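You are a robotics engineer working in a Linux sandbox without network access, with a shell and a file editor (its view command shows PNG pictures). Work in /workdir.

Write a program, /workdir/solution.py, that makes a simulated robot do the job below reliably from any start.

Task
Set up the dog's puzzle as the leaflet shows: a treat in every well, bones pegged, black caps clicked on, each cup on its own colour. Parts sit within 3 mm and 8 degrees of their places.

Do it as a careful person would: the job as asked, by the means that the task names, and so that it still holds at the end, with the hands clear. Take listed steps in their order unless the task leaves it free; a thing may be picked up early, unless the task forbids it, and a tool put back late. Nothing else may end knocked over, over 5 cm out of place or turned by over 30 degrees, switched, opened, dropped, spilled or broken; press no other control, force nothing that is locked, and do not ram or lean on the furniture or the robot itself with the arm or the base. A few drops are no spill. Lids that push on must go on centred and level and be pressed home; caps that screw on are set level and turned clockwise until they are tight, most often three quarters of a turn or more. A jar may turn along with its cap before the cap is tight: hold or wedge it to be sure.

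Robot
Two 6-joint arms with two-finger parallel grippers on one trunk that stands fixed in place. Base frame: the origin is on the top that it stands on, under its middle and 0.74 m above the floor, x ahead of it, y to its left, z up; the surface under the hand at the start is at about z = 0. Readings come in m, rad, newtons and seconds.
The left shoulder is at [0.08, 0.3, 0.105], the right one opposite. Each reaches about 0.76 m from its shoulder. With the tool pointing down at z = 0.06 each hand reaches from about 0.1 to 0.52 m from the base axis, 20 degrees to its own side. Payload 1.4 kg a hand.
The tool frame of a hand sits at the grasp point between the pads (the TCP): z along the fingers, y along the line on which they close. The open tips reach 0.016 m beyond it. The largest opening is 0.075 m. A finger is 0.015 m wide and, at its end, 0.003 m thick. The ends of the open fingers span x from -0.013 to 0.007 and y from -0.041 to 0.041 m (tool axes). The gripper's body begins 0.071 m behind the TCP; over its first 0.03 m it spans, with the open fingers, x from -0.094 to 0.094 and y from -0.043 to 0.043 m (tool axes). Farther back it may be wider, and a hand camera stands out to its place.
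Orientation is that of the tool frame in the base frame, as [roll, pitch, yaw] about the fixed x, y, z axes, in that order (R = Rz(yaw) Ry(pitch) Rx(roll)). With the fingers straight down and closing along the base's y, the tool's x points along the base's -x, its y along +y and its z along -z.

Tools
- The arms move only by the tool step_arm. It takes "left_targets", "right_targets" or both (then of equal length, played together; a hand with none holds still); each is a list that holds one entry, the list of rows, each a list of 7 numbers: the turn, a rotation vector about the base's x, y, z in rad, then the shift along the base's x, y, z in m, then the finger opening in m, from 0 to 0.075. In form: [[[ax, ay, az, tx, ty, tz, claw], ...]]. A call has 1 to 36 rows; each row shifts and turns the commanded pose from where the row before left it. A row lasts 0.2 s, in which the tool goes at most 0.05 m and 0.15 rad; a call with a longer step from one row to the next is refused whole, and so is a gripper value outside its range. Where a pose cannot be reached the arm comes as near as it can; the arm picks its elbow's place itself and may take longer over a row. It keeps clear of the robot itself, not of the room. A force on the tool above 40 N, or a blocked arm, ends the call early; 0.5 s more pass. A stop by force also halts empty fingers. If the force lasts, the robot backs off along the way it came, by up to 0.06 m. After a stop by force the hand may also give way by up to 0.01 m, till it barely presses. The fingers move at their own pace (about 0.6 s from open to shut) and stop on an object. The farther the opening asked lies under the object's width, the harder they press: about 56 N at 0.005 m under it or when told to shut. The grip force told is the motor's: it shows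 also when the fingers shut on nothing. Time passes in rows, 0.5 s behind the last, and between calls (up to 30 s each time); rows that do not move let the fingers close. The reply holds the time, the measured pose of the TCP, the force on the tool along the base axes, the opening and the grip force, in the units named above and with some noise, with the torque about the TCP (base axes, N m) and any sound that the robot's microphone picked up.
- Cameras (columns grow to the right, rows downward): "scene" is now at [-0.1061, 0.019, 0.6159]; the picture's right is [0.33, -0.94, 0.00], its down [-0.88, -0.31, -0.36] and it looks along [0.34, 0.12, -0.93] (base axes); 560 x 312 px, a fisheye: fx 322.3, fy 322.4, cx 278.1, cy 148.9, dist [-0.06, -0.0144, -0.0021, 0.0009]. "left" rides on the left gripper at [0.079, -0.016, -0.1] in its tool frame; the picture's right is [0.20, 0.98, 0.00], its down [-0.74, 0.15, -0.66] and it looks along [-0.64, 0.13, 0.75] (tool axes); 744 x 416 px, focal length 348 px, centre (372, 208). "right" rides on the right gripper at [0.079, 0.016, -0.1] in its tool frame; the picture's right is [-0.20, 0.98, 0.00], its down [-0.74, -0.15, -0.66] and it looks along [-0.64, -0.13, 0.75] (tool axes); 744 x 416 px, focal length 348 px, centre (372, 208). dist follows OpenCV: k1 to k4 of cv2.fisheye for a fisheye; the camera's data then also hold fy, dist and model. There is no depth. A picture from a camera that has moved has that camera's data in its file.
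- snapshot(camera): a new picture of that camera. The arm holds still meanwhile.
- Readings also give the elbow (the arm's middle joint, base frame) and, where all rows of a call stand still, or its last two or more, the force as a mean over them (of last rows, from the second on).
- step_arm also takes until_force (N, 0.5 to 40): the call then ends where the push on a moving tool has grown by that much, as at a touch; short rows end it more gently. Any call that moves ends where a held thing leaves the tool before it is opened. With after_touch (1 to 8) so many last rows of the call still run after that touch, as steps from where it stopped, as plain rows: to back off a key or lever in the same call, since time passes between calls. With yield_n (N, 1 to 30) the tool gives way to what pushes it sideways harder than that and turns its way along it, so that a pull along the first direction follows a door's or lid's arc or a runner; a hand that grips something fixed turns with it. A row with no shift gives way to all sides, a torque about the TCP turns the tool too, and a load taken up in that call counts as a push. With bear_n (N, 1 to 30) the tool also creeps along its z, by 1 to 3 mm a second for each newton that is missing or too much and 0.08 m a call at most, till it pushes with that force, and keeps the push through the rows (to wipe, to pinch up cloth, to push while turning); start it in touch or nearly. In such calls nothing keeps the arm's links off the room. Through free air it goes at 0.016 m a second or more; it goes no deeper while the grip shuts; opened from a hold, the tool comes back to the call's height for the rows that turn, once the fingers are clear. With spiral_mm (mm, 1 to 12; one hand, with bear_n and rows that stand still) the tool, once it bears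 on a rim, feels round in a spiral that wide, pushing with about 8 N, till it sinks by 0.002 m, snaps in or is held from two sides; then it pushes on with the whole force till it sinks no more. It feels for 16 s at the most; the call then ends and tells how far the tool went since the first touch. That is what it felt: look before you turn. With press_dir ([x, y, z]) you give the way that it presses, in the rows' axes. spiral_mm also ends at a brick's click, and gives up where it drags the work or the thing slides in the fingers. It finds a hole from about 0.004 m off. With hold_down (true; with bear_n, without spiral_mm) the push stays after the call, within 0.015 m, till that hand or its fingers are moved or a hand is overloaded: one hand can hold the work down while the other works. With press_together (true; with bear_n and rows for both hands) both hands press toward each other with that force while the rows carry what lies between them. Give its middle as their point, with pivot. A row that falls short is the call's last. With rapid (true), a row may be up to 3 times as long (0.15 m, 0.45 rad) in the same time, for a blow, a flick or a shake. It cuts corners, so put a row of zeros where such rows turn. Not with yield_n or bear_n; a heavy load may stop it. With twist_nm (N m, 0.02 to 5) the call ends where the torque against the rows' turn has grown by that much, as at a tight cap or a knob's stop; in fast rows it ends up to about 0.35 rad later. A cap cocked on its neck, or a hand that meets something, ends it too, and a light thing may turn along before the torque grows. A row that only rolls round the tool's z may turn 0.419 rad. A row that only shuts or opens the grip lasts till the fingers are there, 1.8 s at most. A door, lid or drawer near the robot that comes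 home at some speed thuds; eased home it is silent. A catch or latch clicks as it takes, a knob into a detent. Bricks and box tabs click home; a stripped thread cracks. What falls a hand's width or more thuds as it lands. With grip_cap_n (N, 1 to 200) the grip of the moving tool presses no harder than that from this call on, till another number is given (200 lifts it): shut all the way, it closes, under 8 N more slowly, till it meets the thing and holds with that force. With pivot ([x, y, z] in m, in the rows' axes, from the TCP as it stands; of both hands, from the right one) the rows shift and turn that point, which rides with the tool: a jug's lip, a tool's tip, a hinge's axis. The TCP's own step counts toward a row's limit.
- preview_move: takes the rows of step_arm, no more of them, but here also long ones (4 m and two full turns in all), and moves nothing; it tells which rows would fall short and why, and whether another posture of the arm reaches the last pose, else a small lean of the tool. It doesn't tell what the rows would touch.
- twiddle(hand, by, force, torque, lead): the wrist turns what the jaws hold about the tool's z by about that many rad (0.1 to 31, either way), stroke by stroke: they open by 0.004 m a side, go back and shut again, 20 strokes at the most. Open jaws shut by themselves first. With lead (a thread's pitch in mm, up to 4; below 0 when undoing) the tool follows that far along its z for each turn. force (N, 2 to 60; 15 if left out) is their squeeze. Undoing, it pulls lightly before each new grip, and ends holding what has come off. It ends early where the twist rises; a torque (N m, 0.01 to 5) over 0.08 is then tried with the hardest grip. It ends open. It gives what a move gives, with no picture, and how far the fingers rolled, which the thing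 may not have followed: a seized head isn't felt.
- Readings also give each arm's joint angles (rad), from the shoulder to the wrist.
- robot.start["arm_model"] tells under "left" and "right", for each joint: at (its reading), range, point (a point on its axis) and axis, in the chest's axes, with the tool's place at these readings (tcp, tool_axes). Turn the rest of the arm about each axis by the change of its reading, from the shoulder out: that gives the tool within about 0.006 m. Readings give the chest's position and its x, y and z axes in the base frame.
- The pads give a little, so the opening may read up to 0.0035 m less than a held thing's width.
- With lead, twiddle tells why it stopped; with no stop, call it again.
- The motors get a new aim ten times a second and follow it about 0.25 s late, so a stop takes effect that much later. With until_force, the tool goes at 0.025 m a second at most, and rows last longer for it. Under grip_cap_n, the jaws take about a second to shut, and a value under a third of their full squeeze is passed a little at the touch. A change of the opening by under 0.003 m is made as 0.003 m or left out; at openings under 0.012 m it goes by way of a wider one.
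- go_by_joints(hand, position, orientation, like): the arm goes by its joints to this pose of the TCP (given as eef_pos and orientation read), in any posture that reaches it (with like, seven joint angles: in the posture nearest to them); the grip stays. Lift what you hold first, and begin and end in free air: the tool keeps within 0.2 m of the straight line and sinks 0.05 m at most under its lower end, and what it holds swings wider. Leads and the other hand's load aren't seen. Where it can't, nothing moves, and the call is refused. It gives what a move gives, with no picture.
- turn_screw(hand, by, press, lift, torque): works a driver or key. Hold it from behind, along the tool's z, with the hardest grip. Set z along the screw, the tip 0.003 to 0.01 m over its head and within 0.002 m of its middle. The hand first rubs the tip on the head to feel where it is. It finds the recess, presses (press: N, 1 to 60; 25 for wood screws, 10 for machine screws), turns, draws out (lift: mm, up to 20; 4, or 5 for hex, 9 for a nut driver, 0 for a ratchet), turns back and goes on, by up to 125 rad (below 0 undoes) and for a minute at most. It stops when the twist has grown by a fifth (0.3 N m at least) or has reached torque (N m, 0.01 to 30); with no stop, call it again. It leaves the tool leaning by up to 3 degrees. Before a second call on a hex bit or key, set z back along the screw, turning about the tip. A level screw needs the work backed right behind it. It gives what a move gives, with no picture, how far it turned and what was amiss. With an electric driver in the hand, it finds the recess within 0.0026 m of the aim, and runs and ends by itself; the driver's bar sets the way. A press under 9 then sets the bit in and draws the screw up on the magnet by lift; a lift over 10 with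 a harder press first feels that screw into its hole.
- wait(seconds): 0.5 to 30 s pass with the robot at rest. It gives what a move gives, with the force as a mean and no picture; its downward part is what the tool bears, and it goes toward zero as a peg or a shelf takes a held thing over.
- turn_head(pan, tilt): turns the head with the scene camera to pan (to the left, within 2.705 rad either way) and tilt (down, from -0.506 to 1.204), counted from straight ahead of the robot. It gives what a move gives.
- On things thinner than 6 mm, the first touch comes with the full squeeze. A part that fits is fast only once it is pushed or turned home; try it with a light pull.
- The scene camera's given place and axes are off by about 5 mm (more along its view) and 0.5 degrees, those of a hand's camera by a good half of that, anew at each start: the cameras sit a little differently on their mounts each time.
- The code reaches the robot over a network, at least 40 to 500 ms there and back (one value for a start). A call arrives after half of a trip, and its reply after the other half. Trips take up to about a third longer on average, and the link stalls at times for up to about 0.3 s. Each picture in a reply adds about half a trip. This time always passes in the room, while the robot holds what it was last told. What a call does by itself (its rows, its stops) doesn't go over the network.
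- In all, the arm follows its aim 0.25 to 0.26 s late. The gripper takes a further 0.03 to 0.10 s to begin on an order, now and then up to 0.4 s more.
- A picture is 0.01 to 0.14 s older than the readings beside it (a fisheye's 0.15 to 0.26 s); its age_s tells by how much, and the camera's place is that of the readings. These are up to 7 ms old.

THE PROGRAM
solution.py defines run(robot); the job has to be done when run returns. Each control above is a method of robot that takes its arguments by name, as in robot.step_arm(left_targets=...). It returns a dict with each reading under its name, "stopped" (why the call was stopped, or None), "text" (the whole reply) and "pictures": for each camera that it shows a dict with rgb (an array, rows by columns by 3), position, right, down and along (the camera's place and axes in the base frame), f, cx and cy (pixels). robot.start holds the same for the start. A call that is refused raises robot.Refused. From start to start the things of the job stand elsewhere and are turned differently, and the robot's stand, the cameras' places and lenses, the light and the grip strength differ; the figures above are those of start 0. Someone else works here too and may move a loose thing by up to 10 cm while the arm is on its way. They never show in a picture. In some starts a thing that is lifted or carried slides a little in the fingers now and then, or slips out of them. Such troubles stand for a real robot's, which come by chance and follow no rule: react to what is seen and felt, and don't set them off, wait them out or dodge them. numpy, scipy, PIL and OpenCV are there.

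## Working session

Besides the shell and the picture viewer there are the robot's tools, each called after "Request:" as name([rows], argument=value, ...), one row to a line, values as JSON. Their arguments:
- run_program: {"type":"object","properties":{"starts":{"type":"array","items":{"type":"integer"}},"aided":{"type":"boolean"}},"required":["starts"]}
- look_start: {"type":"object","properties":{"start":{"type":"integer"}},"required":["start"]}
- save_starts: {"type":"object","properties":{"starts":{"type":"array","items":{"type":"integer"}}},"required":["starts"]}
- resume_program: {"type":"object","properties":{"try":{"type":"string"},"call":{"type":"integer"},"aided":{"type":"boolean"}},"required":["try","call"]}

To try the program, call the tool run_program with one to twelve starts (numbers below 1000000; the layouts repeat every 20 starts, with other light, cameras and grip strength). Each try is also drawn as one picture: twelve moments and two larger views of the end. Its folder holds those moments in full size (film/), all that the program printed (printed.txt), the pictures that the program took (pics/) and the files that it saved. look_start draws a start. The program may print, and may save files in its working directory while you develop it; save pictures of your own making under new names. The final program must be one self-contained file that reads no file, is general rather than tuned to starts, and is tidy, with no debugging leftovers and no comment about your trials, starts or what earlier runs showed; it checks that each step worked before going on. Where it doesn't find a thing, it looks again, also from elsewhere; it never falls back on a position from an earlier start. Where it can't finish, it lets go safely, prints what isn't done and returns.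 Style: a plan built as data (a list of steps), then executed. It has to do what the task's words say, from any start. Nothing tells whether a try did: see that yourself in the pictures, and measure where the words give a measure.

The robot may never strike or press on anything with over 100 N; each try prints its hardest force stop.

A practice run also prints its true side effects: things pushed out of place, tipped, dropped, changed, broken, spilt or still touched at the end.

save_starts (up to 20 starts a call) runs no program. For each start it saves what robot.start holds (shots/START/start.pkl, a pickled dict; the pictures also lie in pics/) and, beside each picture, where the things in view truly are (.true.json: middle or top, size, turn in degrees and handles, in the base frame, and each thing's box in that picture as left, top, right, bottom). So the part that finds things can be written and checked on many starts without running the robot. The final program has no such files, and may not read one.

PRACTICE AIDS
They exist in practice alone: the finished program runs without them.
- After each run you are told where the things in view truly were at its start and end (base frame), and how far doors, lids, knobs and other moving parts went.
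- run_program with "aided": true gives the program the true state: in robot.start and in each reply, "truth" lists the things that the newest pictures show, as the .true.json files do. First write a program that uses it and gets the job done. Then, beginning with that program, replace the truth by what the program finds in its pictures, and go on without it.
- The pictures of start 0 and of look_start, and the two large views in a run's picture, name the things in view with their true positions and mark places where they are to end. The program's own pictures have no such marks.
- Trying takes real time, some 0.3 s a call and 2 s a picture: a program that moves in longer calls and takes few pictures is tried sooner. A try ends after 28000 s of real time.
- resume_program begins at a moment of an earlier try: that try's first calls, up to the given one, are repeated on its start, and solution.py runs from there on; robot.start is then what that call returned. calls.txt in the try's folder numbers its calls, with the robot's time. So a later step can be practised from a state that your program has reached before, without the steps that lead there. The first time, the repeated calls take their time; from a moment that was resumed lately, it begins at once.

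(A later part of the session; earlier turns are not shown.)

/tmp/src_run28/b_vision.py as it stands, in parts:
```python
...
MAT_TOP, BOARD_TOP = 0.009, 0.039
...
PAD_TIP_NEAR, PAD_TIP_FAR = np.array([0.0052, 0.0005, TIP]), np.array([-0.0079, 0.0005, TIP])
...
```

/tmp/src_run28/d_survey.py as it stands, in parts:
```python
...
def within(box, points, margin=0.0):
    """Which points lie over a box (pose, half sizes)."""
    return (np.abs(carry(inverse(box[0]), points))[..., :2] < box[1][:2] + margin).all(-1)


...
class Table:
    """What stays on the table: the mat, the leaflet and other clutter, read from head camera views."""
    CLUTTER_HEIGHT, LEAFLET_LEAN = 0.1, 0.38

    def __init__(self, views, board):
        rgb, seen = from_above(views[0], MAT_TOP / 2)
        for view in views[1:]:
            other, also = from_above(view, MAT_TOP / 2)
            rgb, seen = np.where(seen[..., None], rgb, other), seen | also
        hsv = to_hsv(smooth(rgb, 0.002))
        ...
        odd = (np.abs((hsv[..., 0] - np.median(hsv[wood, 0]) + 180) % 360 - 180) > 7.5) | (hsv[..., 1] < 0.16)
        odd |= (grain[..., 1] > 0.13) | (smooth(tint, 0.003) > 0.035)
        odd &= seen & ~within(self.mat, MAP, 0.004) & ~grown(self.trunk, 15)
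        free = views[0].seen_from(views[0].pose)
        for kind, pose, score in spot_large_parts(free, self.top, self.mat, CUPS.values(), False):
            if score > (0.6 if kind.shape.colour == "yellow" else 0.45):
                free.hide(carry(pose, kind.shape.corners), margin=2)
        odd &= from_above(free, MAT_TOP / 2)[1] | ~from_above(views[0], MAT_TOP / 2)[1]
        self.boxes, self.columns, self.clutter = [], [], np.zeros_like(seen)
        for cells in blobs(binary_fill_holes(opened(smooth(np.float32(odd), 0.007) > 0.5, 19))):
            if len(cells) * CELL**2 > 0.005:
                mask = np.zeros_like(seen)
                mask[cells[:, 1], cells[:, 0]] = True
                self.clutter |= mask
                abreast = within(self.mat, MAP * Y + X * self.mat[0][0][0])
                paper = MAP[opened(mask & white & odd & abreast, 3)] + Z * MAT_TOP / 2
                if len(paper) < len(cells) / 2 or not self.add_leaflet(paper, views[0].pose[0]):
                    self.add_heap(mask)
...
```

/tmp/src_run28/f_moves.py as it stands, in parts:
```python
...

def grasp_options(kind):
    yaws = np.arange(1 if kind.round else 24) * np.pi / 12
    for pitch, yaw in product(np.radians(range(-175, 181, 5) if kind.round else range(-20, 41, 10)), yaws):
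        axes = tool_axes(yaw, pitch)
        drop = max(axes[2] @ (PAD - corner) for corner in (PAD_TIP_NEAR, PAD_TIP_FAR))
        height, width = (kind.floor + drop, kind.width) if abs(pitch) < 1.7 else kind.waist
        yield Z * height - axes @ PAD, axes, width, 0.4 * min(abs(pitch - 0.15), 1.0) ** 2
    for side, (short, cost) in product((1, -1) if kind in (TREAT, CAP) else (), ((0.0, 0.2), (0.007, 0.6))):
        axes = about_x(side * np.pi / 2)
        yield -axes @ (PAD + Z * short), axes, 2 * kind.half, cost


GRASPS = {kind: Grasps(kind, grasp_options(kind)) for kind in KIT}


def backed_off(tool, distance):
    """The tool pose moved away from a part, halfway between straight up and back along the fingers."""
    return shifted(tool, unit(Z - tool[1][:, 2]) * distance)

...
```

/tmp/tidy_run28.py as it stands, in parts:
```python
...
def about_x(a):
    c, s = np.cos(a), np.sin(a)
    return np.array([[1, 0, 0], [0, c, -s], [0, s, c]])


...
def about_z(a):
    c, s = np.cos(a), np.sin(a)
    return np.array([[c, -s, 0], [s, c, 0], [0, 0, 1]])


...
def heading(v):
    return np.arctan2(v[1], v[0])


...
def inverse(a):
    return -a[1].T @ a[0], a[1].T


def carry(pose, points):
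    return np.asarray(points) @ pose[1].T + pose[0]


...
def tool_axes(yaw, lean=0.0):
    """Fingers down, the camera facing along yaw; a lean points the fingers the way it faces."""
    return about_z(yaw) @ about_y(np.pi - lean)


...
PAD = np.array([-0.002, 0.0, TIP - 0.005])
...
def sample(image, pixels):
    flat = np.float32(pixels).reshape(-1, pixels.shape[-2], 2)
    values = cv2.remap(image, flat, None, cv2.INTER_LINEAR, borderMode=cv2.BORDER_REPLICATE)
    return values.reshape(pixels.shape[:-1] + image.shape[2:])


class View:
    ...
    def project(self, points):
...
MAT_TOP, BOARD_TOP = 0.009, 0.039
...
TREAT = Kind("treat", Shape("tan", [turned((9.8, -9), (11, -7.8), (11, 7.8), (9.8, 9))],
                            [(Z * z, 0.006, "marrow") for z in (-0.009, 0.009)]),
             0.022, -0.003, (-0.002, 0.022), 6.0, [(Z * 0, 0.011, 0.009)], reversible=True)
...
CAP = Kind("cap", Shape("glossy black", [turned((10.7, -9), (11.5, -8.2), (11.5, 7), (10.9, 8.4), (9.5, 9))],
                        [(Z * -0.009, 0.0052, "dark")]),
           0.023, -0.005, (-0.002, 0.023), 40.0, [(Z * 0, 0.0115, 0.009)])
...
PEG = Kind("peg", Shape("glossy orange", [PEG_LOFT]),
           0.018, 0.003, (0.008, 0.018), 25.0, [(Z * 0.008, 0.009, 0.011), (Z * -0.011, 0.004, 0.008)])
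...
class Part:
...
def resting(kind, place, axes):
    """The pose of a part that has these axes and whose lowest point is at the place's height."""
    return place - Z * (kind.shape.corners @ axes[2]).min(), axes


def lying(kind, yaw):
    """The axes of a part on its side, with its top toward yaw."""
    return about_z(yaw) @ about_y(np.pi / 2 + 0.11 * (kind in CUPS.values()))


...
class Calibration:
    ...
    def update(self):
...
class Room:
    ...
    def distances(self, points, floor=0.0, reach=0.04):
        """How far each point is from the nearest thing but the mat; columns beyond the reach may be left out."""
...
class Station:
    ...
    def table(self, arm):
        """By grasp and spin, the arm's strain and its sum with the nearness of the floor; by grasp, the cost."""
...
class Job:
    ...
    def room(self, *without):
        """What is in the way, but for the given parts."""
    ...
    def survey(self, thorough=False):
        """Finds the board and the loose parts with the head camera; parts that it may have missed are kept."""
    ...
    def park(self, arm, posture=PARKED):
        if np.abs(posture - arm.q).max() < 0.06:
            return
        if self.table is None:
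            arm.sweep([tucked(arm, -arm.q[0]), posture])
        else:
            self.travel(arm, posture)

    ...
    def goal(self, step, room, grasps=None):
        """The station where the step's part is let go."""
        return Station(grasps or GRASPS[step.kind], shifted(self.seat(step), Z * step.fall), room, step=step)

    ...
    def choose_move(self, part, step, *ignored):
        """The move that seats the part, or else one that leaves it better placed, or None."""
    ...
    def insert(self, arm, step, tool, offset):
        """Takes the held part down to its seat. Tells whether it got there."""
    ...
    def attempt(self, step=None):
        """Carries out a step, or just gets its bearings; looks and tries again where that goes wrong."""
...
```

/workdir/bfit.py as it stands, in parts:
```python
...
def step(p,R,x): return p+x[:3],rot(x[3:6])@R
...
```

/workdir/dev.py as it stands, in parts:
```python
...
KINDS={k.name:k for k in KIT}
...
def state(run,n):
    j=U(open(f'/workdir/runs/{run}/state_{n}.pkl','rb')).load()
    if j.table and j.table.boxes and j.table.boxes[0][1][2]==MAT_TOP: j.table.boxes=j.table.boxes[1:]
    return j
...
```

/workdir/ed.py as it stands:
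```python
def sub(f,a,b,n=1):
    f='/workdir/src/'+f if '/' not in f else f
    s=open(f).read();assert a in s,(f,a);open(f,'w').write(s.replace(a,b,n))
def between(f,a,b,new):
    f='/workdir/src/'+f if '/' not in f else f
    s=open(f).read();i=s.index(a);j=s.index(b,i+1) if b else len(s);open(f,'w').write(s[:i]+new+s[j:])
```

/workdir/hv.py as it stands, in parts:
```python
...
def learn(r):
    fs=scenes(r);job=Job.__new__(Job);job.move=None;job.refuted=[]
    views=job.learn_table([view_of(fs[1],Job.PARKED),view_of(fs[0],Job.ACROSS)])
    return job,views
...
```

View /workdir/v/a.png

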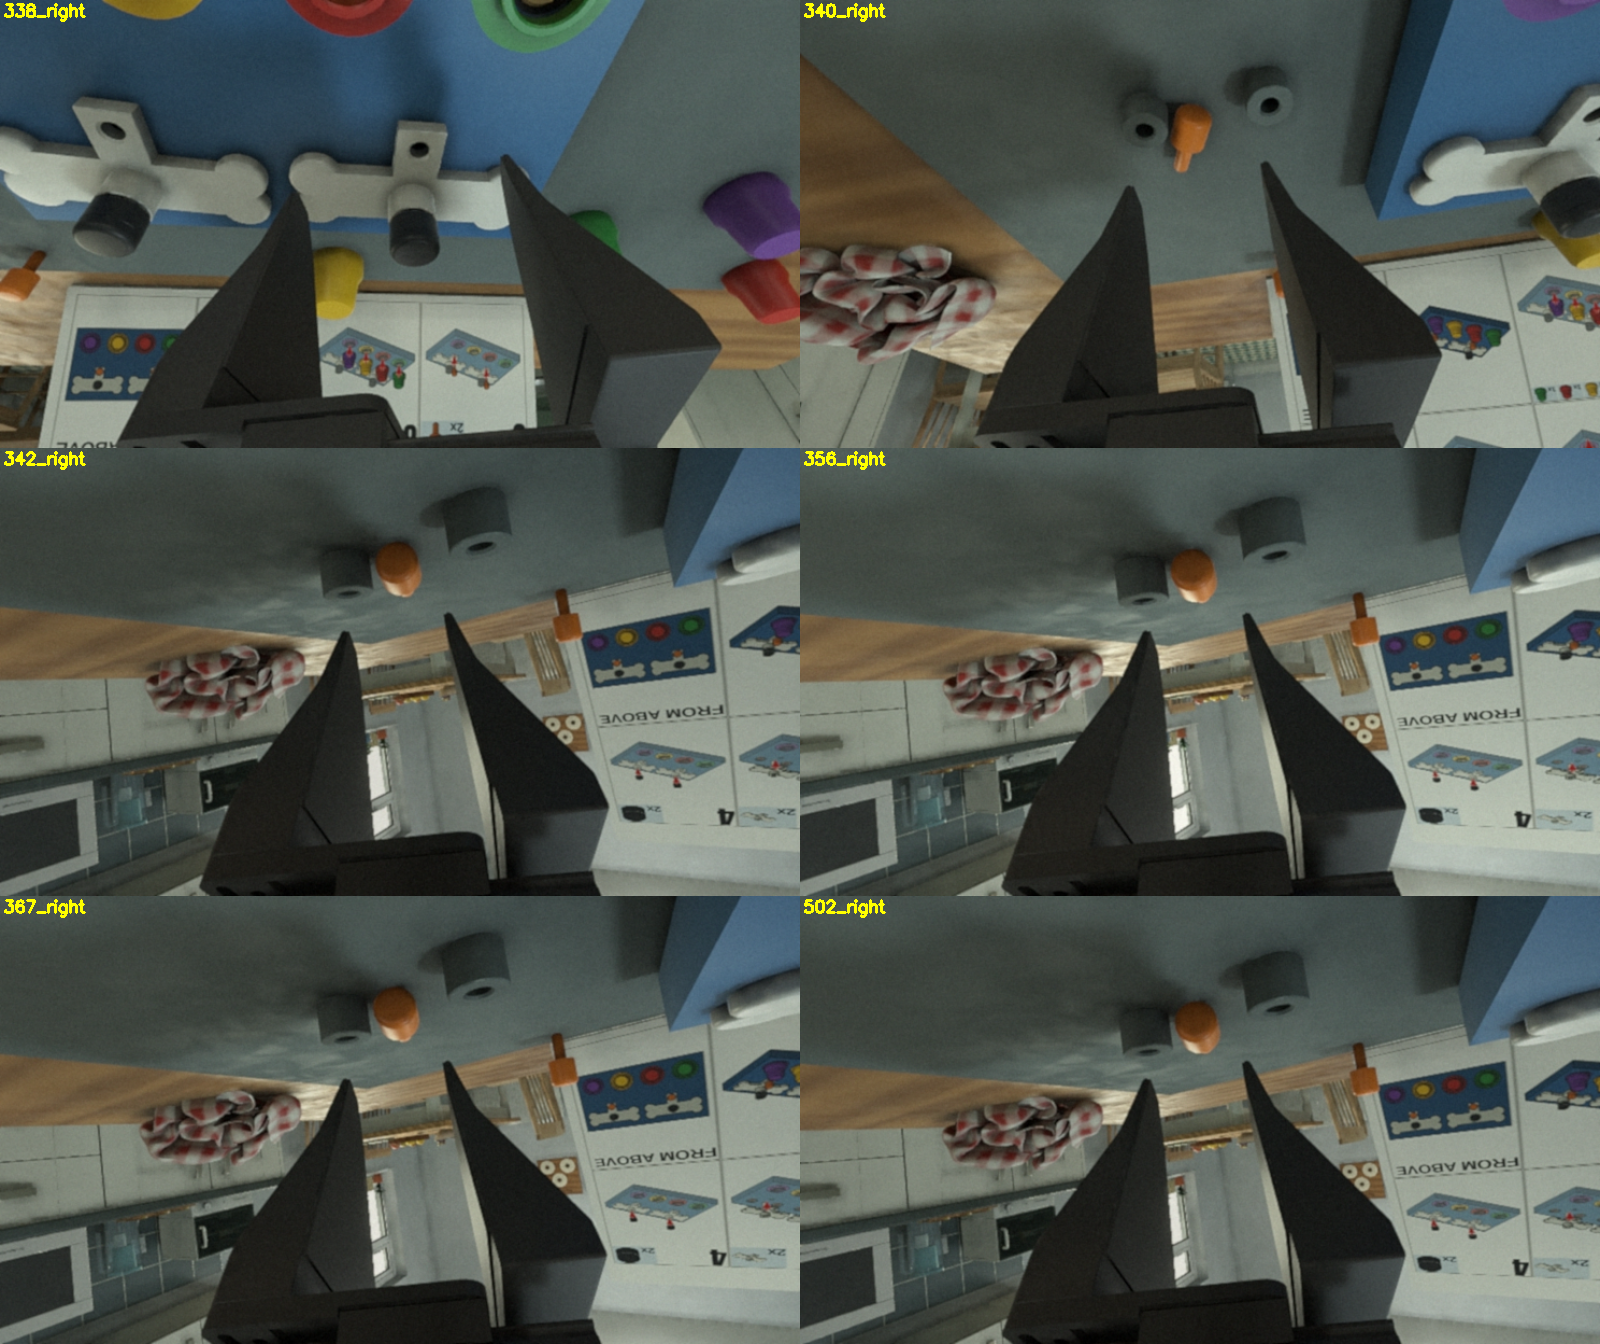

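```bash
cd /workdir; cat src/bb_shapes.py; sed -n 136,225p src/c_arm.py; sed -n 276,330p src/b_vision.py
```

```text
# ----------------------------------------------------------------------------------- the parts

class Shape:
    """A solid made of lofts (stacks of closed rings), with round marks on its faces."""
    VOXEL = 0.0005
    STRIDES = np.array([0.0015, 0.003, 0.005, 0.008, 0.012, 0.017, 0.023, 0.03])

    def __init__(self, colour, lofts, marks=(), glossy=False, spacing=0.0014):
        self.colour = colour
        self.corners = np.vstack([loft.reshape(-1, 3) for loft in lofts])
        self.low, self.high = self.corners.min(0), self.corners.max(0)
        edges = [part for loft in lofts for part in self.loft_edges(loft, spacing)]
        for centre, radius, inner in marks:
            facing = np.tile(Z * np.sign(centre[2] - self.low[2] - 0.001), (24, 1))
            edges.append(np.hstack([circle(centre, radius, 24, inner, colour), facing, -facing]))
        self.edges = np.vstack(edges)
        self.mark = self.edges[:, 10] == COLOUR_INDEX[colour]
        self.rim = glossy & (self.edges[:, 16] == 1)
        self.crease = self.rim | (np.abs(dot(self.edges[:, 11:14], self.edges[:, 14:])) < 0.3)
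        self.solid = np.zeros(self.voxel(self.high)[::-1] + 2, np.uint8)
        for loft, layer in product(lofts, range(len(self.solid))):
            z, heights = self.low[2] + (layer - 1) * self.VOXEL, loft[:, 0, 2]
            if heights[0] <= z <= heights[-1]:
                ring = np.array([np.interp(z, heights, v) for v in loft.reshape(len(loft), -1).T]).reshape(-1, 3)
                cv2.fillPoly(self.solid[layer], [np.int32(self.voxel(ring)[:, :2])], 1)
        self.solid = binary_erosion(self.solid, iterations=2)

    def voxel(self, points):
        return np.round((points - self.low) / self.VOXEL).astype(int) + 1

    def loft_edges(self, loft, spacing):
        ahead = np.roll(loft, -1, 1)
        sides = unit(np.cross(ahead[:-1] - loft[:-1], loft[1:] - loft[:-1]))
        faces = np.concatenate([[0 * loft[0] - Z], sides, [0 * loft[0] + Z]])
        for edges in ((loft, ahead, faces[:-1], faces[1:]), (loft[:-1], loft[1:], np.roll(sides, 1, 1), sides)):
            starts, ends, a, b = (v.reshape(-1, 3) for v in edges)
            counts = np.diff(np.round(np.cumsum(norm(ends - starts)) / spacing), prepend=0).astype(int)
            i = np.repeat(np.arange(len(counts)), counts)
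            parts = np.concatenate([(np.arange(n) + 0.5) / n for n in counts])[:, None]
            samples = edge(starts[i] + (ends - starts)[i] * parts, unit(ends - starts)[i], unit(a + b)[i], self.colour)
            yield np.hstack([samples, a[i], b[i]])

    def __call__(self, eye):
        """The outline as seen from an eye: silhouettes, sharp creases and marks."""
        rays = eye - self.edges[:, :3]
        a, b = dot(rays, self.edges[:, 11:14]) > 0, dot(rays, self.edges[:, 14:]) > 0
        chosen = np.where(self.mark, dot(unit(rays), self.edges[:, 11:14]) > 0.25, (a != b) | (a & self.crease))
        samples = self.edges[chosen, :11]
        samples[(a & b & self.rim)[chosen], 9] = COLOUR_INDEX["any"]
        samples[(a & b)[chosen], 10] = COLOUR_INDEX[self.colour]
        cells = self.voxel(samples[:, None, :3] + unit(rays[chosen])[:, None] * self.STRIDES[:, None])
        x, y, z = np.moveaxis(np.clip(cells, 0, np.array(self.solid.shape[::-1]) - 1), -1, 0)
        return samples[~self.solid[z, y, x].any(1)]


def turned(*profile, facets=40):
    """The loft of a round solid from its (radius, height) profile in mm."""
    return np.array([r * level(np.arange(facets) * 2 * np.pi / facets) + Z * z for r, z in profile]) / 1000


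def bone_plate(half_width=15.35, lobe=(10.0, 48.7, 12.0), tab=(42.4, 10.6), thickness=7.0):
    across, along, radius = lobe
    arc = np.linspace(-np.arccos((half_width - across) / radius), np.arccos(-across / radius), 22)
    quarter = [across, along, 0] + radius * level(arc)
    half = np.vstack([quarter, quarter[-2::-1] * [-1, 1, 1], [[-half_width, tab[1], 0], [-tab[0], tab[1], 0]]])
    ring = np.vstack([half, half[::-1] * [1, -1, 1]])
    return np.array([ring - Z * 12, ring + Z * (thickness - 12)]) / 1000


@dataclass(eq=False)
class Kind:
    """A kind of part. Its frame sits in the middle of its height, with z up its axis."""
    name: str
    shape: Shape
    width: float            # across the place where it is gripped
    floor: float            # how far down its axis the fingertips go, gripping from above
    waist: tuple            # where on its axis it is gripped from below, and its width there
    squeeze: float          # N
    bulk: list              # drums that hold it (centre, radius, half height), the gripped one first
    round: bool = True
    reversible: bool = False

    @property
    def half(self):
        return self.shape.high[2]


TAB_HOLE = np.array([-0.032, 0.0, -0.005])
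TREAT = Kind("treat", Shape("tan", [turned((9.8, -9), (11, -7.8), (11, 7.8), (9.8, 9))],
                            [(Z * z, 0.006, "marrow") for z in (-0.009, 0.009)]),
             0.022, -0.003, (-0.002, 0.022), 6.0, [(Z * 0, 0.011, 0.009)], reversible=True)
BONE = Kind("bone", Shape("ivory", [bone_plate(), turned((11.9, -5), (11.9, 12))],
                          [(Z * 0.012, 0.0053, "dark"), (TAB_HOLE, 0.0044, "dark")]),
            0.024, -0.002, (0.004, 0.024), 25.0,
            [(Z * 0.0035, 0.012, 0.0085), (TAB_HOLE - Z * 0.0035, 0.014, 0.0035)]
            + [(Y * y - Z * 0.0085, radius, 0.0035)
               for y, radius in ((-0.047, 0.023), (-0.02, 0.018), (0, 0.018), (0.02, 0.018), (0.047, 0.023))],
            round=False)
CAP = Kind("cap", Shape("glossy black", [turned((10.7, -9), (11.5, -8.2), (11.5, 7), (10.9, 8.4), (9.5, 9))],
                        [(Z * -0.009, 0.0052, "dark")]),
           0.023, -0.005, (-0.002, 0.023), 40.0, [(Z * 0, 0.0115, 0.009)])
PEG_LOFT = turned((3.2, -19), (3.8, -18.4), (3.8, -2), (6.8, -1.99), (8.9, 0.2), (8.9, 15.9), (8, 18.1), (5.8, 19))
PEG = Kind("peg", Shape("glossy orange", [PEG_LOFT]),
           0.018, 0.003, (0.008, 0.018), 25.0, [(Z * 0.008, 0.009, 0.011), (Z * -0.011, 0.004, 0.008)])
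CUP_LOFT = turned((22, -21), (22, -10.2), (18.2, -2.5), (16.1, 19.5), (14.8, 21), facets=56)
CUPS = {colour: Kind(f"{colour} cup", Shape(colour, [CUP_LOFT], glossy=True),
                     0.035, 0.003, (-0.0145, 0.044), 12.0, [(Z * 0.009, 0.018, 0.012), (Z * -0.012, 0.022, 0.009)])
        for colour in CUP_COLOURS}
KIT = {TREAT: 8, BONE: 2, CAP: 2, PEG: 2, **{cup: 1 for cup in CUPS.values()}}


@dataclass(eq=False)
class Part:
    kind: Kind
    pose: tuple
    score: float = 0.0
    doubt: float = 0.008    # how far off the pose may be
    sag: float = 0.0        # how much lower it is in the eyes of the arm that last looked at it

    @property
    def tilt(self):
        return angle_between(self.pose[1][:, 2], Z)

    @property
    def firm(self):
        """Whether it is surely there, and not just a shadow or a knot in the wood."""
        return self.doubt < 0.006 or self.score > (0.85 if self.kind in (TREAT, CAP) else 0.5)

    def columns(self):
        """Upright columns (x, y, radius, top, firmness) that hold the part."""
        up, flat = abs(np.cos(self.tilt)), np.sin(self.tilt)
        return [[*centre[:2], min(radius + half * flat, np.hypot(radius, half)) + self.doubt / 2,
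                 centre[2] + half * up + radius * flat, self.firm]
                for middle, radius, half in self.kind.bulk for centre in [carry(self.pose, middle)]]


def resting(kind, place, axes):
    """The pose of a part that has these axes and whose lowest point is at the place's height."""
    return place - Z * (kind.shape.corners @ axes[2]).min(), axes


def lying(kind, yaw):
    """The axes of a part on its side, with its top toward yaw."""
    return about_z(yaw) @ about_y(np.pi / 2 + 0.11 * (kind in CUPS.values()))


            if not aims:
                aims.append(np.where(moves, at + 0.7 * lead, aim))
            aim = np.where(moves, q + lead, aim)
            at = np.where(moves, q, at)
            aims.append(aim)
        self.send(aims + [aim] * 4 + [at + self.lead.mean(0)])
        for j in np.flatnonzero(travel > 0.0008):
            side = int(sense[j] > 0)
            lead = np.clip((aim[j] - self.q[j]) * sense[j], 0.002, 0.045) * sense[j]
            self.lead[side, j] += 0.6 * (lead - self.lead[side, j])

    def sweep(self, stops):
        """Goes by its joints through the stops, easing in and out."""
        stops = np.array([self.q, *stops])
        lengths = [max(norm(difference(forward(self.hand, a), forward(self.hand, b))[:3]) / 0.035,
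                       np.abs(a - b).max() / 0.11, 1e-3) for a, b in zip(stops, stops[1:])]
        marks = np.concatenate([[0], np.cumsum(lengths)])
        count = int(np.ceil(marks[-1])) + 2
        pace = np.minimum(np.minimum(np.arange(count) + 0.7, np.arange(count)[::-1] + 0.4), 2)
        at = np.cumsum(pace) / pace.sum() * marks[-1]
        self.follow(np.stack([np.interp(at, marks, stops[:, j]) for j in range(6)], 1))

    def slide(self, pose, pace=0.008):
        """Goes in a straight line to a true pose, at pace metres a row."""
        start = self.pose
        step = difference(pose, start)
        count = int(np.ceil(max(norm(step[:3]) / pace, norm(step[3:]) / 0.08, 1e-9)))
        path = [self.calibration.joints(nudged(start, step * part)) for part in np.arange(1, count + 1) / count]
        if joint_margins(np.array(path)).min() < 0.02:
            raise Trouble(f"a pose is out of the {self.hand} arm's reach")
        self.follow(path)

    def settle(self, pose, point=PAD, within=0.0005):
        """Slides to a true pose, and trims the joints that best bring a point of the tool home."""
        weights = np.array([1, 1, 0.6, 0.07, 0.07, 0.05])
        if norm(difference(pose, self.pose) * weights) > 0.002:
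            self.slide(pose)
        for _ in range(3):
            miss = difference(chain(pose, (point, np.eye(3))), chain(self.pose, (point, np.eye(3)))) * weights
            log('   settle', miss[:3] / weights[:3] * 1000, np.degrees(miss[3:] / weights[3:]))  #D
            slopes, options = jacobian(self.hand, self.q, point) * weights[:, None], []
            for chosen in np.array(list(product((0, 1), repeat=6))):
                change = np.linalg.lstsq(slopes * chosen, miss, rcond=1e-3)[0]
                scatter = norm(slopes.T) * chosen * (0.0016 + 0.1 * np.abs(change))
                options.append((norm(np.append(miss - slopes @ change, scatter)), change))
            left, change = min(options, key=lambda option: option[0])
            if norm(miss) < within or left > 0.9 * norm(miss):
                return
            self.follow([self.q + change])

    def as_read(self, shift):
        """A true shift of the tool, as the readings would tell it."""
        slopes = jacobian(self.hand, self.q + self.calibration.joint_errors(self.q))
        return jacobian(self.hand, self.q) @ np.linalg.solve(slopes, np.append(shift, np.zeros(3)))

    def bear(self, force, rows, sideways=np.zeros(3), **options):
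        """Lets the tool creep straight down till it pushes with the force."""
        self.adrift = True
        try:
            self.play([self.as_read(sideways) / rows] * rows, bear_n=force,
                      press_dir=self.as_read(-Z)[:3].tolist(), **options)
        except Trouble as trouble:
            log('   bear:', trouble)  #D
            if "spiral_mm" not in options:
                raise
        log('   bear', force, options, self.force, self.reply['text'].split('head pan, tilt')[1].split('\n', 1)[1:])  #D

    def rise(self, height):
        """Goes straight up. If the aim is unknown, it is then set afresh."""
        if not self.adrift:
            return self.slide(shifted(self.pose, Z * height))
        goal = self.pose[0][2] + height
        with suppress(Trouble):
            for _ in range(3):
                left = goal - self.pose[0][2]
                if left > 0.006:
                    rows = int(left / 0.008) + 2
                    self.play([self.as_read(Z * (left + 0.006)) / rows] * rows)
        self.aim = self.q + self.lead.mean(0)
        position, axes = forward(self.hand, self.aim)
        self.read(self.robot.go_by_joints(hand=self.hand, position=position.tolist(),
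                                          orientation=Rotation.from_matrix(axes).as_euler("xyz").tolist(),
                                          like=list(self.reply[f"{self.hand}_joint angles"])))
        self.adrift = False
        log('   resync', 'short %.1f' % ((goal - self.pose[0][2]) * 1000), self.lead.ravel() * 1000)  #D

    def set_fingers(self, opening, rows=3, **options):
        self.opening = float(np.clip(opening, 0, FULL_GAP))
        self.play([np.zeros(6)] * rows, **options)

MAT_TOP, BOARD_TOP = 0.009, 0.039
MAT_GREY = np.array([0.9, 1.0, 0.97])
BOARD_HALF = np.array([0.09, 0.14])
RINGS = [np.array([-0.052, y, 0.0]) for y in (0.102, 0.034, -0.034, -0.102)]
POSTS = [np.array([0.052, y, 0.0]) for y in (0.068, -0.068)]
BONE_WELLS = [post + Y * side for post in POSTS for side in (0.036, -0.036)]
PEG_HOLES = [post - X * 0.032 for post in POSTS]
RING_RADIUS, COLLAR_RADIUS, COLLAR_HEIGHT = 0.026, 0.0175, 0.0074
WELL_RADIUS, HOLE_RADIUS, CHAMFER = 0.01258, 0.00435, 0.00125
POST_RADIUS, POST_HEIGHT = 0.0051, 0.036
CUP_COLOURS = ("purple", "yellow", "red", "green")


def board_outline(ring_colours):
    def outline(eye):
        parts = []
        for ring, colour in zip(RINGS, ring_colours):
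            rim = circle(ring + Z * 0.0001, RING_RADIUS, 48, colour, "blue")
            parts.append(rim[~behind_column(rim[:, :3], eye, ring, COLLAR_RADIUS + 0.001, COLLAR_HEIGHT + 0.001)])
        holes = [(well, WELL_RADIUS, 32) for well in BONE_WELLS] + [(hole, HOLE_RADIUS, 16) for hole in PEG_HOLES]
        for centre, radius, count in holes:
            rim = circle(centre, radius, count, "dark", "blue")
            rays = eye - rim[:, :3]
            near = (rays * rim[:, 6:9]).sum(1) > rays[:, 2]
            rim[:, :3] += CHAMFER * np.where(near[:, None], rim[:, 6:9], -Z)
            parts.append(rim)
        for post in POSTS:
            for side in (-1, 1):
                out = level(heading(eye - post) + side * np.arccos(min(POST_RADIUS / norm((eye - post)[:2]), 1)))
                foot = post + POST_RADIUS * out
                parts.append(line(foot + Z * 0.002, foot + Z * (POST_HEIGHT - 0.003), out, 14, "white"))
        corners = [np.append(BOARD_HALF * signs, 0) for signs in ((1, 1), (-1, 1), (-1, -1), (1, -1))]
        for a, b in zip(corners, corners[1:] + corners[:1]):
            parts.append(line(a, b, np.cross(b - a, Z), 40, "blue"))
        return np.vstack(parts)
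    return outline


FOOT_CORNER = np.array([0.0347, 0.1005, 0.003])


def feet_outline(_):
    """The inner ends of the plates on which the arms stand."""
    parts = []
    for hand, side in SIDE.items():
        front, back = (arm_base(hand) * [1, 1, 0] + FOOT_CORNER * [ahead, -side, 1] for ahead in (1, -1))
        for a, b, outward in ((front, back, -side * Y), (front, front + side * 0.045 * Y, X),
                              (back, back + side * 0.045 * Y, -X)):
            parts.append(line(a + 0.1 * (b - a), b - 0.1 * (b - a), outward, 16, "grey", "wood"))
    return np.vstack(parts)


# Corners of a finger in the tool frame; y counts outward from its pad.
PAD_TIP_NEAR, PAD_TIP_FAR = np.array([0.0052, 0.0005, TIP]), np.array([-0.0079, 0.0005, TIP])
PAD_ROOT_NEAR, PAD_ROOT_FAR = np.array([0.0052, 0.0005, -0.0395]), np.array([-0.0478, 0.0005, -0.0395])
```

```bash
cd /workdir; cat > t49.py <<'EOF'
from hv import *
core.log=lambda *a:None
R={}
for r in sorted(glob.glob('runs/02[678]_*')):
    r=r[5:];R.setdefault(int(r.split('start')[1])%20,r)
T=[]
for k,r in sorted(R.items()):
    job,views=learn(r);v=views[0]
    g=np.stack(np.meshgrid(np.arange(.08,-.08,-.001),np.arange(-.14,-.36,-.001),indexing='ij'),-1);P=carry(job.board,np.dstack([g,0*g[...,0]+.025-BOARD_TOP]))
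    im=np.uint8(np.clip(sample(v.rgb,v.project(P))*1.3,0,255)).copy()
    for y in (-.21,-.26): cv2.drawMarker(im,(int((-.14-y)*1000),80),(255,0,255),0,6)
    m=carry(inverse(job.board),job.table.mat[0][0])
    cv2.putText(im,'%d %d,%d'%(k,m[0]*1000,m[1]*1000),(3,14),0,.45,(255,255,0),1);T.append(im)
while len(T)%5: T.append(0*T[0])
cv2.imwrite('v/a.png',cv2.resize(np.vstack([np.hstack(T[i:i+5]) for i in range(0,len(T),5)]),None,fx=1.4,fy=1.4)[...,::-1])
EOF
python3 t49.py
```

```text
(no output)
```

View /workdir/v/a.png

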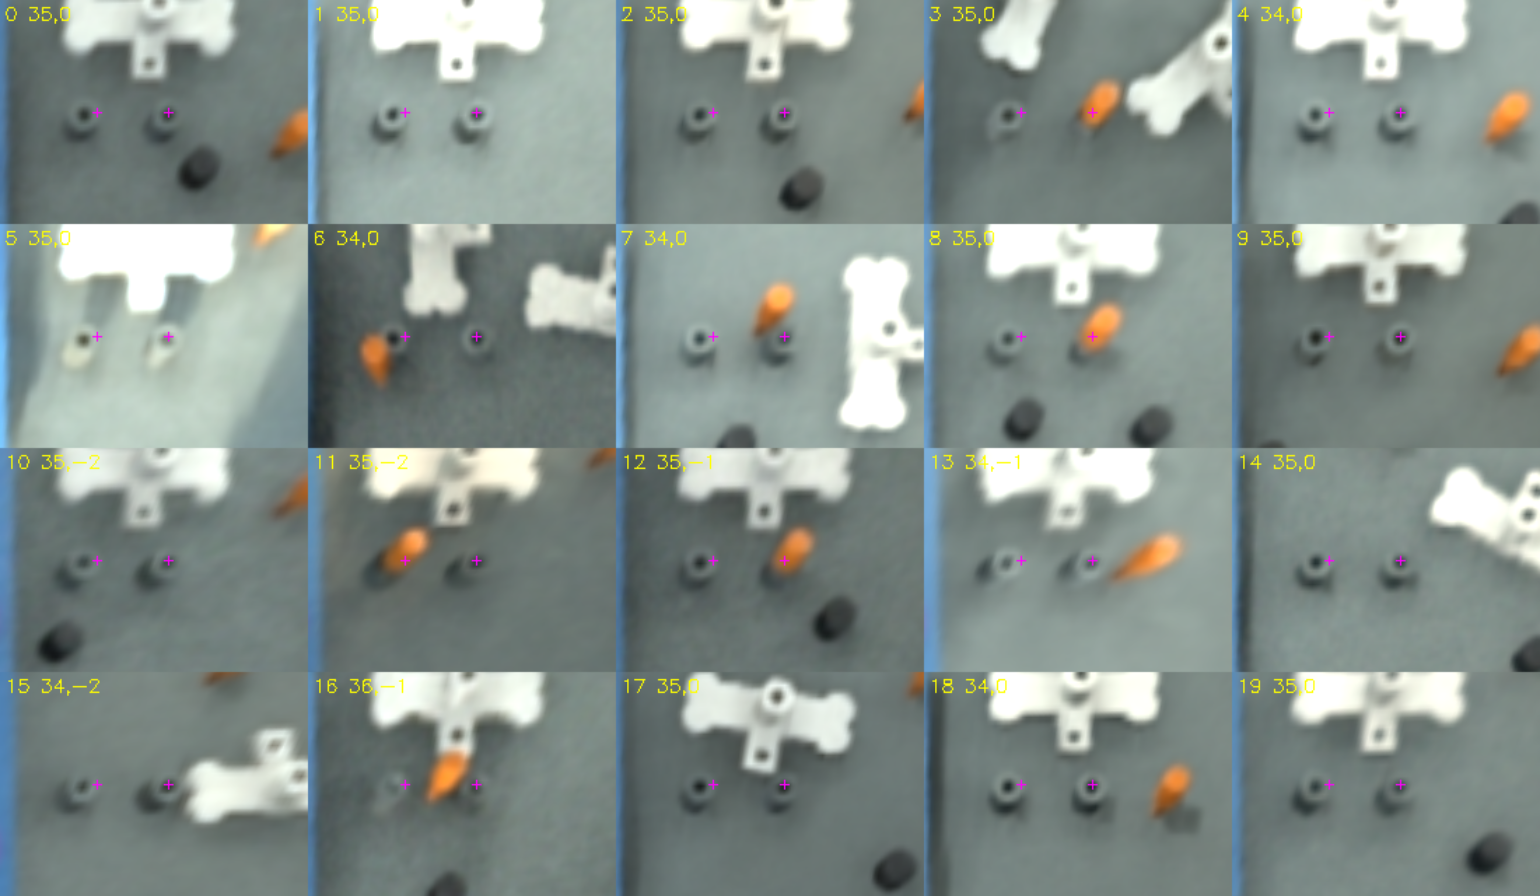

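```bash
cd /workdir; python3 - <<'EOF'
from ed import *
sub('b_vision.py','''BOARD_HALF = np.array''','''PEG_STANDS = np.array([[-0.036, -0.2, 0.0], [-0.036, -0.26, 0.0]])     # fixed on the mat, in its frame
STAND_RADIUS, STAND_TOP = 0.0115, 0.025
BOARD_HALF = np.array''')
sub('d_survey.py','''        self.boxes, self.columns, self.clutter = [], [], np.zeros_like(seen)
''','''        self.boxes, self.clutter = [], np.zeros_like(seen)
        self.columns = [[*foot[:2], STAND_RADIUS, STAND_TOP, True] for foot in carry(self.mat[0], PEG_STANDS)]
''')
sub('d_survey.py','"""What stays on the table: the mat, the leaflet and other clutter, read from head camera views."""','"""What stays on the table: the mat with its stands, the leaflet and other clutter, from head camera views."""')
between('f_moves.py','def grasp_options(kind):','GRASPS = ','''def grasp_options(kind):
    """Grips across a part; small parts can also be taken by their ends, and a fallen peg by its shank."""
    yaws = np.arange(1 if kind.round else 24) * np.pi / 12
    for pitch, yaw in product(np.radians(range(-175, 181, 5) if kind.round else range(-20, 41, 10)), yaws):
        axes = tool_axes(yaw, pitch)
        drop = max(axes[2] @ (PAD - corner) for corner in (PAD_TIP_NEAR, PAD_TIP_FAR))
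        height, width = (kind.floor + drop, kind.width) if abs(pitch) < 1.7 else kind.waist
        yield Z * height - axes @ PAD, axes, width, 0.4 * min(abs(pitch - 0.15), 1.0) ** 2
    ends = [(0.0, 0.2), (0.007, 0.6)] if kind in (TREAT, CAP) else [(0.0, 1.0)] * (kind is PEG)
    for side, (short, cost) in product((1, -1), ends):
        axes = about_x(side * np.pi / 2)
        yield -axes @ (PAD + Z * short), axes, 2 * kind.half, cost
    for pitch in np.radians(range(-120, -75, 10)) if kind is PEG else ():
        axes = tool_axes(0.0, pitch)
        yield Z * -0.013 - axes @ PAD, axes, 0.0076, 1.0


''')
EOF
./build.sh; cat > t50.py <<'EOF'
"""t50.py kind n seed: parts dropped next to the stands or the board; is there a way?"""
from dev import *
import glob,collections
core.log=lambda *a:None
kind=KINDS[sys.argv[1]];rng=np.random.default_rng(int(sys.argv[3]));C=collections.Counter()
for i in range(int(sys.argv[2])):
    r=rng.choice(['026_start160','026_start166','026_start210','026_start174']);st=sorted(int(f.split('_')[-1][:-4]) for f in glob.glob(f'runs/{r}/state_*.pkl'))
    for n in st:
        job=state(r,n);step=[s for s in job.plan if not s.done][0]
        if step.kind is kind: break
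    job.table.columns+=[[*foot[:2],STAND_RADIUS,STAND_TOP,True] for foot in carry(job.table.mat[0],PEG_STANDS)]
    for a in job.arms: a.refused=[]
    job.loose=[p for p in job.loose if p.kind is not kind];room=job.room()
    while True:
        where=rng.choice(['stand','board'])
        c=carry(job.table.mat[0],PEG_STANDS[rng.integers(2)]+[*rng.uniform(-.05,.05,2),0]) if where=='stand' else carry(job.board,[*rng.uniform(-1,1,2)*(BOARD_HALF+.04),0])
        c[2]=MAT_TOP*within(job.table.mat,c)
        ax=lying(kind,rng.uniform(0,7)) if kind.round else about_z(rng.uniform(0,7))
        pose=resting(kind,c,ax);d=room.distances(carry(pose,kind.shape.corners),floor=-1).min()
        if 0<d<.005: break
    p=Part(kind,pose,1.,.002);job.loose.append(p);t=time.time();mv=job.choose_move(p,step)
    C[where,'none' if mv is None else ('direct' if mv.goal.step else 'stop')+' w%d'%(mv.width*1000)]+=1
    if mv is None: print(r,where,np.int32(carry(inverse(job.board),pose[0])*1000),int(np.degrees(heading(ax[:,2]))),'%.0fs'%(time.time()-t),flush=True)
print(kind.name,sorted(C.items()))
EOF
timeout 560 python3 t50.py peg 40 1 > /tmp/a.txt 2>&1 & timeout 560 python3 t50.py cap 40 1 > /tmp/b.txt 2>&1; wait; cat /tmp/a.txt /tmp/b.txt
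```

```text
026_start160 board [   0 -152  -21] -164 2s
026_start166 stand [ -12 -230  -21] -117 2s
026_start174 stand [ -10 -236  -21] -137 2s
026_start174 board [-101   15  -21] -109 1s
026_start174 stand [  42 -154  -21] -165 2s
026_start166 board [123 115 -21] -28 1s
peg [((np.str_('board'), 'none'), 3), ((np.str_('board'), 'stop w18'), 6), ((np.str_('board'), 'stop w7'), 3), ((np.str_('stand'), 'direct w18'), 3), ((np.str_('stand'), 'none'), 3), ((np.str_('stand'), 'stop w18'), 11), ((np.str_('stand'), 'stop w38'), 5), ((np.str_('stand'), 'stop w7'), 6)]
026_start166 stand [  -4 -161  -18] 127 2s
026_start210 board [ 13 153 -18] 0 2s
026_start166 board [100 146 -18] 2 2s
026_start210 board [ 107 -127  -18] 30 2s
026_start174 board [101 145 -18] 9 2s
026_start166 board [-44 155 -18] -42 2s
026_start160 board [106 -71 -18] 138 2s
026_start166 board [ 62 153 -18] -47 2s
cap [((np.str_('board'), 'none'), 7), ((np.str_('board'), 'stop w18'), 2), ((np.str_('board'), 'stop w23'), 4), ((np.str_('stand'), 'none'), 1), ((np.str_('stand'), 'stop w18'), 14), ((np.str_('stand'), 'stop w23'), 12)]
```

```bash
cd /workdir; cat stub.py; cat harness.py | head -40; cat lg.sh; sed -n 292,316p runs/028_start322/calls.txt | tr '\n' ';'
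```

```text
import sys;sys.path.insert(0,'/workdir')
import dev
def run(robot): dev.run(robot,LIMIT=7200)
"""Development only: logs every call and reply."""
import time,pickle,zlib,numpy as np,cv2,traceback,sys
def pack(r):
    r=dict(r);r['pictures']={c:{**p,'rgb':cv2.imencode('.png',p['rgb'],[cv2.IMWRITE_PNG_COMPRESSION,1])[1]} for c,p in r.get('pictures',{}).items()};return r
def unpack(r):
    r=dict(r);r['pictures']={c:{**p,'rgb':cv2.imdecode(p['rgb'],1)} for c,p in r.get('pictures',{}).items()};return r
class Spy:
    def __init__(s,robot):
        s.r=robot;s.start=robot.start;s.Refused=robot.Refused;s.f=open('log.pkl','wb');s.n=0;s.note('start',{},pack(robot.start));s.truth=robot.start.get('truth');s.all=list(s.truth or [])
    def note(s,*a): pickle.dump(a,s.f);s.f.flush()
    def __getattr__(s,name):
        def call(**k):
            t=time.time();r=getattr(s.r,name)(**k);s.n+=1;s.note(name,k,pack({**r,"wall":(t,time.time())}))
            if r.get('truth'): s.truth=r['truth'];s.all+=s.truth
            return r
        return call
def load(run):
    f=open(f'/workdir/runs/{run}/log.pkl','rb');out=[]
    while True:
        try: out.append(pickle.load(f))
        except EOFError: return out
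#!/bin/bash
# lg.sh RUN [from [to]]
awk -v a=${2:-0} -v b=${3:-99999} '{n=$1;gsub(/[\[\]]/,"",n); if(n+0>=a && n+0<=b) print}' runs/$1/log.txt | grep -v "${X:-settle\|options\|calib\|direct\|  held\|  board\|resync\|  well}" | cut -c1-${W:-170}
292 719.7 s snapshot;293 725.8 s step_arm;294 726.0 s snapshot;295 732.0 s step_arm;296 732.1 s snapshot;297 735.7 s step_arm;298 738.1 s step_arm;299 739.5 s step_arm;300 741.1 s step_arm;301 741.9 s go_by_joints;302 750.7 s step_arm;303 751.5 s step_arm;304 752.6 s wait;305 752.7 s snapshot;306 764.6 s step_arm;307 764.7 s snapshot;308 770.8 s step_arm;309 771.0 s snapshot;310 774.8 s step_arm;311 776.1 s step_arm;312 777.8 s step_arm;313 778.6 s go_by_joints;314 787.3 s step_arm;315 788.4 s wait;316 788.5 s snapshot;
```

```bash
cd /workdir; cat > solution.py <<'EOF'
import sys;sys.path.insert(0,'/workdir')
import dev
def main(job):
    job.survey(thorough=True)
    for s in job.plan[:12]: s.done=True
    job.stale=True
    all(job.attempt(s) for s in job.plan[12:14])
    for a in job.arms: job.park(a)
def run(robot): dev.run(robot,main=main,LIMIT=1500)
EOF
grep -n "MOST_TROUBLES" src/*.py | head -3
```

```text
src/a_geometry.py:20:MOST_TROUBLES = 14  #D
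src/g_job.py:677:                if self.troubles > MOST_TROUBLES: return False  #D
```

Request:
resume_program(try="028_start322", call=304, aided=true)

```text
start 322: the program crashed; ended at 791 s after 11 calls; force stops 1, the hardest at 45 N; side effects: none; picture: runs/029_start322/film.png
truly, at the start (base frame, m): marrow treat middle [0.217, 0.166, 0.018], turned 50.0 degrees; marrow treat middle [0.273, 0.27, 0.018], turned 30.0 degrees; marrow treat middle [0.085, 0.128, 0.009], turned 174.0 degrees; marrow treat middle [0.129, 0.092, 0.009], turned -11.0 degrees; marrow treat middle [0.362, 0.34, 0.018], turned 41.0 degrees; marrow treat middle [0.318, 0.256, 0.018], turned -63.0 degrees; marrow treat middle [0.308, 0.203, 0.018], turned 44.0 degrees; marrow treat middle [0.293, 0.144, 0.018], turned -90.0 degrees; green puzzle cup middle [0.419, 0.176, 0.03], turned 28.0 degrees; red puzzle cup middle [0.467, 0.359, 0.03], turned -20.0 degrees; yellow puzzle cup middle [0.473, -0.007, 0.03], turned -157.0 degrees; purple puzzle cup middle [0.376, 0.27, 0.03], turned -109.0 degrees; bone paddle middle [0.494, -0.313, 0.021], turned -17.0 degrees; lock peg middle [0.472, -0.227, 0.028], turned 64.0 degrees; bone paddle middle [0.37, -0.28, 0.021], turned -90.0 degrees; lock peg middle [0.313, -0.388, 0.028], turned 89.0 degrees
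truly, at the end (base frame, m): marrow treat middle [0.254, 0.073, 0.027], turned -6.0 degrees; green puzzle cup middle [0.419, 0.176, 0.03], turned 28.0 degrees; red puzzle cup middle [0.467, 0.359, 0.03], turned -19.0 degrees; yellow puzzle cup middle [0.473, -0.007, 0.03], turned -157.0 degrees; purple puzzle cup middle [0.376, 0.27, 0.03], turned -109.0 degrees; bone paddle middle [0.347, -0.097, 0.051], turned -95.0 degrees; lock peg middle [0.472, -0.227, 0.028], turned 64.0 degrees; bone paddle middle [0.348, 0.038, 0.051], turned -90.0 degrees; lock peg middle [0.323, -0.273, 0.018], turned -119.0 degrees; black post cap middle [0.358, 0.038, 0.073], turned 178.0 degrees; black post cap middle [0.358, -0.098, 0.073], turned 55.0 degrees
calls 11 cpu 1 MB 152
Traceback (most recent call last):
  File "solution.py", line 9, in run
    def run(robot): dev.run(robot,main=main,LIMIT=1500)
                    ~~~~~~~^^^^^^^^^^^^^^^^^^^^^^^^^^^^
  File "/workdir/dev.py", line 56, in run
    try: (main or Job.run)(job)
         ~~~~~~~~~~~~~~~~~^^^^^
  File "solution.py", line 4, in main
    job.survey(thorough=True)
    ~~~~~~~~~~^^^^^^^^^^^^^^^
  File "/workdir/core.py", line 1885, in survey
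    views = self.learn_table(views)
  File "/workdir/core.py", line 1910, in learn_table
    raise Trouble("the board is not clearly seen")
core.Trouble: the board is not clearly seen
```

```bash
cd /workdir; cat > solution.py <<'EOF'
import sys;sys.path.insert(0,'/workdir')
import dev,hv
def main(job):
    job.__dict__.update(hv.learn('028_start322')[0].__dict__)
    for s in job.plan[:12]: s.done=True
    all(job.attempt(s) for s in job.plan[12:14])
    for a in job.arms: job.park(a)
def run(robot): dev.run(robot,main=main,LIMIT=1500)
EOF
```

```text
(no output)
```

Request:
resume_program(try="028_start322", call=304, aided=true)

```text
start 322: the program ran to its end; ended at 1022 s after 117 calls; force stops 0; side effects: none; picture: runs/030_start322/film.png
truly, at the start (base frame, m): marrow treat middle [0.217, 0.166, 0.018], turned 50.0 degrees; marrow treat middle [0.273, 0.27, 0.018], turned 30.0 degrees; marrow treat middle [0.085, 0.128, 0.009], turned 174.0 degrees; marrow treat middle [0.129, 0.092, 0.009], turned -11.0 degrees; marrow treat middle [0.362, 0.34, 0.018], turned 41.0 degrees; marrow treat middle [0.318, 0.256, 0.018], turned -63.0 degrees; marrow treat middle [0.308, 0.203, 0.018], turned 44.0 degrees; marrow treat middle [0.293, 0.144, 0.018], turned -90.0 degrees; green puzzle cup middle [0.419, 0.176, 0.03], turned 28.0 degrees; red puzzle cup middle [0.467, 0.359, 0.03], turned -20.0 degrees; yellow puzzle cup middle [0.473, -0.007, 0.03], turned -157.0 degrees; purple puzzle cup middle [0.376, 0.27, 0.03], turned -109.0 degrees; bone paddle middle [0.494, -0.313, 0.021], turned -17.0 degrees; lock peg middle [0.472, -0.227, 0.028], turned 64.0 degrees; bone paddle middle [0.37, -0.28, 0.021], turned -90.0 degrees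; lock peg middle [0.313, -0.388, 0.028], turned 89.0 degrees
truly, at the end (base frame, m): green puzzle cup middle [0.419, 0.176, 0.03], turned 28.0 degrees; red puzzle cup middle [0.467, 0.359, 0.03], turned -19.0 degrees; yellow puzzle cup middle [0.473, -0.007, 0.03], turned -157.0 degrees; purple puzzle cup middle [0.376, 0.27, 0.03], turned -109.0 degrees; bone paddle middle [0.347, -0.098, 0.051], turned -93.0 degrees; lock peg middle [0.326, -0.098, 0.046], turned 57.0 degrees; bone paddle middle [0.348, 0.038, 0.051], turned -91.0 degrees; lock peg middle [0.326, 0.038, 0.046], turned 152.0 degrees; black post cap middle [0.358, 0.038, 0.073], turned 178.0 degrees; black post cap middle [0.358, -0.098, 0.073], turned 55.0 degrees
calls 117 cpu 28 MB 199
```

```bash
cd /workdir; cp /tmp/tidy_run28.py solution.py; ./lg.sh 030_start322 | grep -v "short\|then\|miss" | cut -c1-130 | head -50
```

```text
[0] weakest ring 0.35
[0] feet 0.92 [-2.8 -3.1  0. ]
[0] board [307.  -29.9  39. ] 0.0239557689167925 0.8368204639355518 [105.1 100.   96.3]
[2] == peg 1 cpu 2
[2]   way 0.12 after 2 [('r', 37, [326, 38])]
[17]  gains right [104.9 100.  101. ]
[17]   way 0.10 after 2 [('r', 37, [326, 38])]
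[19]     truth-found [ 0.9  0.8 -0.1] tilt 92
[19]   seen peg 0.69 [ 322.1 -273.8   18.1] tilt 90 moved [17.4 -9.4 -9.9]
[19]   way inf after 4 []
[19]   way 11.94 after 43 [('r', 76, [359, -380]), ('r', 27, [326, 38])]
[21]     truth-found [ 2.7 -0.2  0.1] tilt 92
[21]   seen peg 0.65 [ 320.3 -272.8   17.9] tilt 89 moved [-1.8  1.  -0.2]
[21]   way inf after 4 []
[21]   way 12.15 after 77 [('r', 73, [419, -360]), ('r', 27, [326, 38])]
[23]     truth-found [-0.1  0.4  0.1] tilt 92
[23]   seen peg 0.67 [ 323.1 -273.4   17.9] tilt 89 moved [ 2.8 -0.6  0. ]
[23]   way inf after 4 []
[23]   way 11.46 after 36 [('r', 73, [419, -360]), ('r', 27, [326, 38])]
[23]   take right grasp 73 cost 1.64 q [-0.2 -0.1  2.3  1.   1.3  1.7]
[26]   grip gap 37.4 in hand [-2.2 -1.4 11.3] 22.2
[28]     truth-found [-0.1 -0.3 -0.7] tilt 91
[30]     truth-found [ 2.8 -0.3  0.4] tilt 92
[34]   way 5.72 after 2 [('r', 27, [326, 38])]
[34]   way 5.72 after 2 [('r', 27, [326, 38])]
[36]     truth-found [5.2 4.4 0. ] tilt 92
[36]   seen peg 0.65 [ 415.8 -364.4   18. ] tilt 90 moved [-4.2 -4.4  0.1]
[36]   way 5.15 after 2 [('r', 27, [326, 38])]
[36]   way 5.15 after 1 [('r', 27, [326, 38])]
[36]   take right grasp 27 cost 5.15 q [-0.5  0.1  2.1  0.7  0.7 -1.3]
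[41]   grip gap 15.9 in hand [-8.2  0.9 19.1] 22.3
[43]     truth-found [4.  3.6 3.7] tilt 91
[46]     truth-found [-0.7 -0.3 -1.5] tilt 2
[46]   seated bone 1 0.57 344 [-0.7 -0.6  1.8] [-0.2  0.  -0.2]
[46]     truth-found [ 0.1  0.  -2. ] tilt 0 yaw 0.2
[51]     truth-found [-0.2 -0.4 -0.7] tilt 2
[51]   seated bone 1 0.56 357 [-0.7 -0.7  1.8] [ 0.   0.1 -0.1]
[51]     truth-found [ 0.5 -0.6 -2.2] tilt 0 yaw 0.1
[52]    bear 4.0 {} [-1.2  0.2  3.5] ['stops so far: 1, the hardest at 45 N']
[57]   seated peg 1 0.85 62 [ 0.1 -0.5 -0.7] [ 0.1 -0.2 -0.4]
[57]     truth-found [-0.  -1.2 -0.5] tilt 0
[58] == peg 2 cpu 21
[58]   way 0.12 after 3 [('r', 38, [327, -97])]
[61]     truth-found [ 0.7 -0.1 -0.1] tilt 0
[61]   seen peg 0.59 [ 471.3 -226.9   28.1] tilt 1 moved [-9.   0.   0.1]
[61]   way -0.61 after 2 [('r', 37, [327, -97])]
[61]   take right grasp 37 cost -0.61 q [0.2 0.5 1.4 1.  1.6 0.1]
[65]   grip gap 16.3 in hand [-1.1 -0.4 21.2] 22.2
[67]     truth-found [-0.3 -0.1  2.7] tilt 2
[69]     truth-found [-1.7 -0.5  1.4] tilt 1
```

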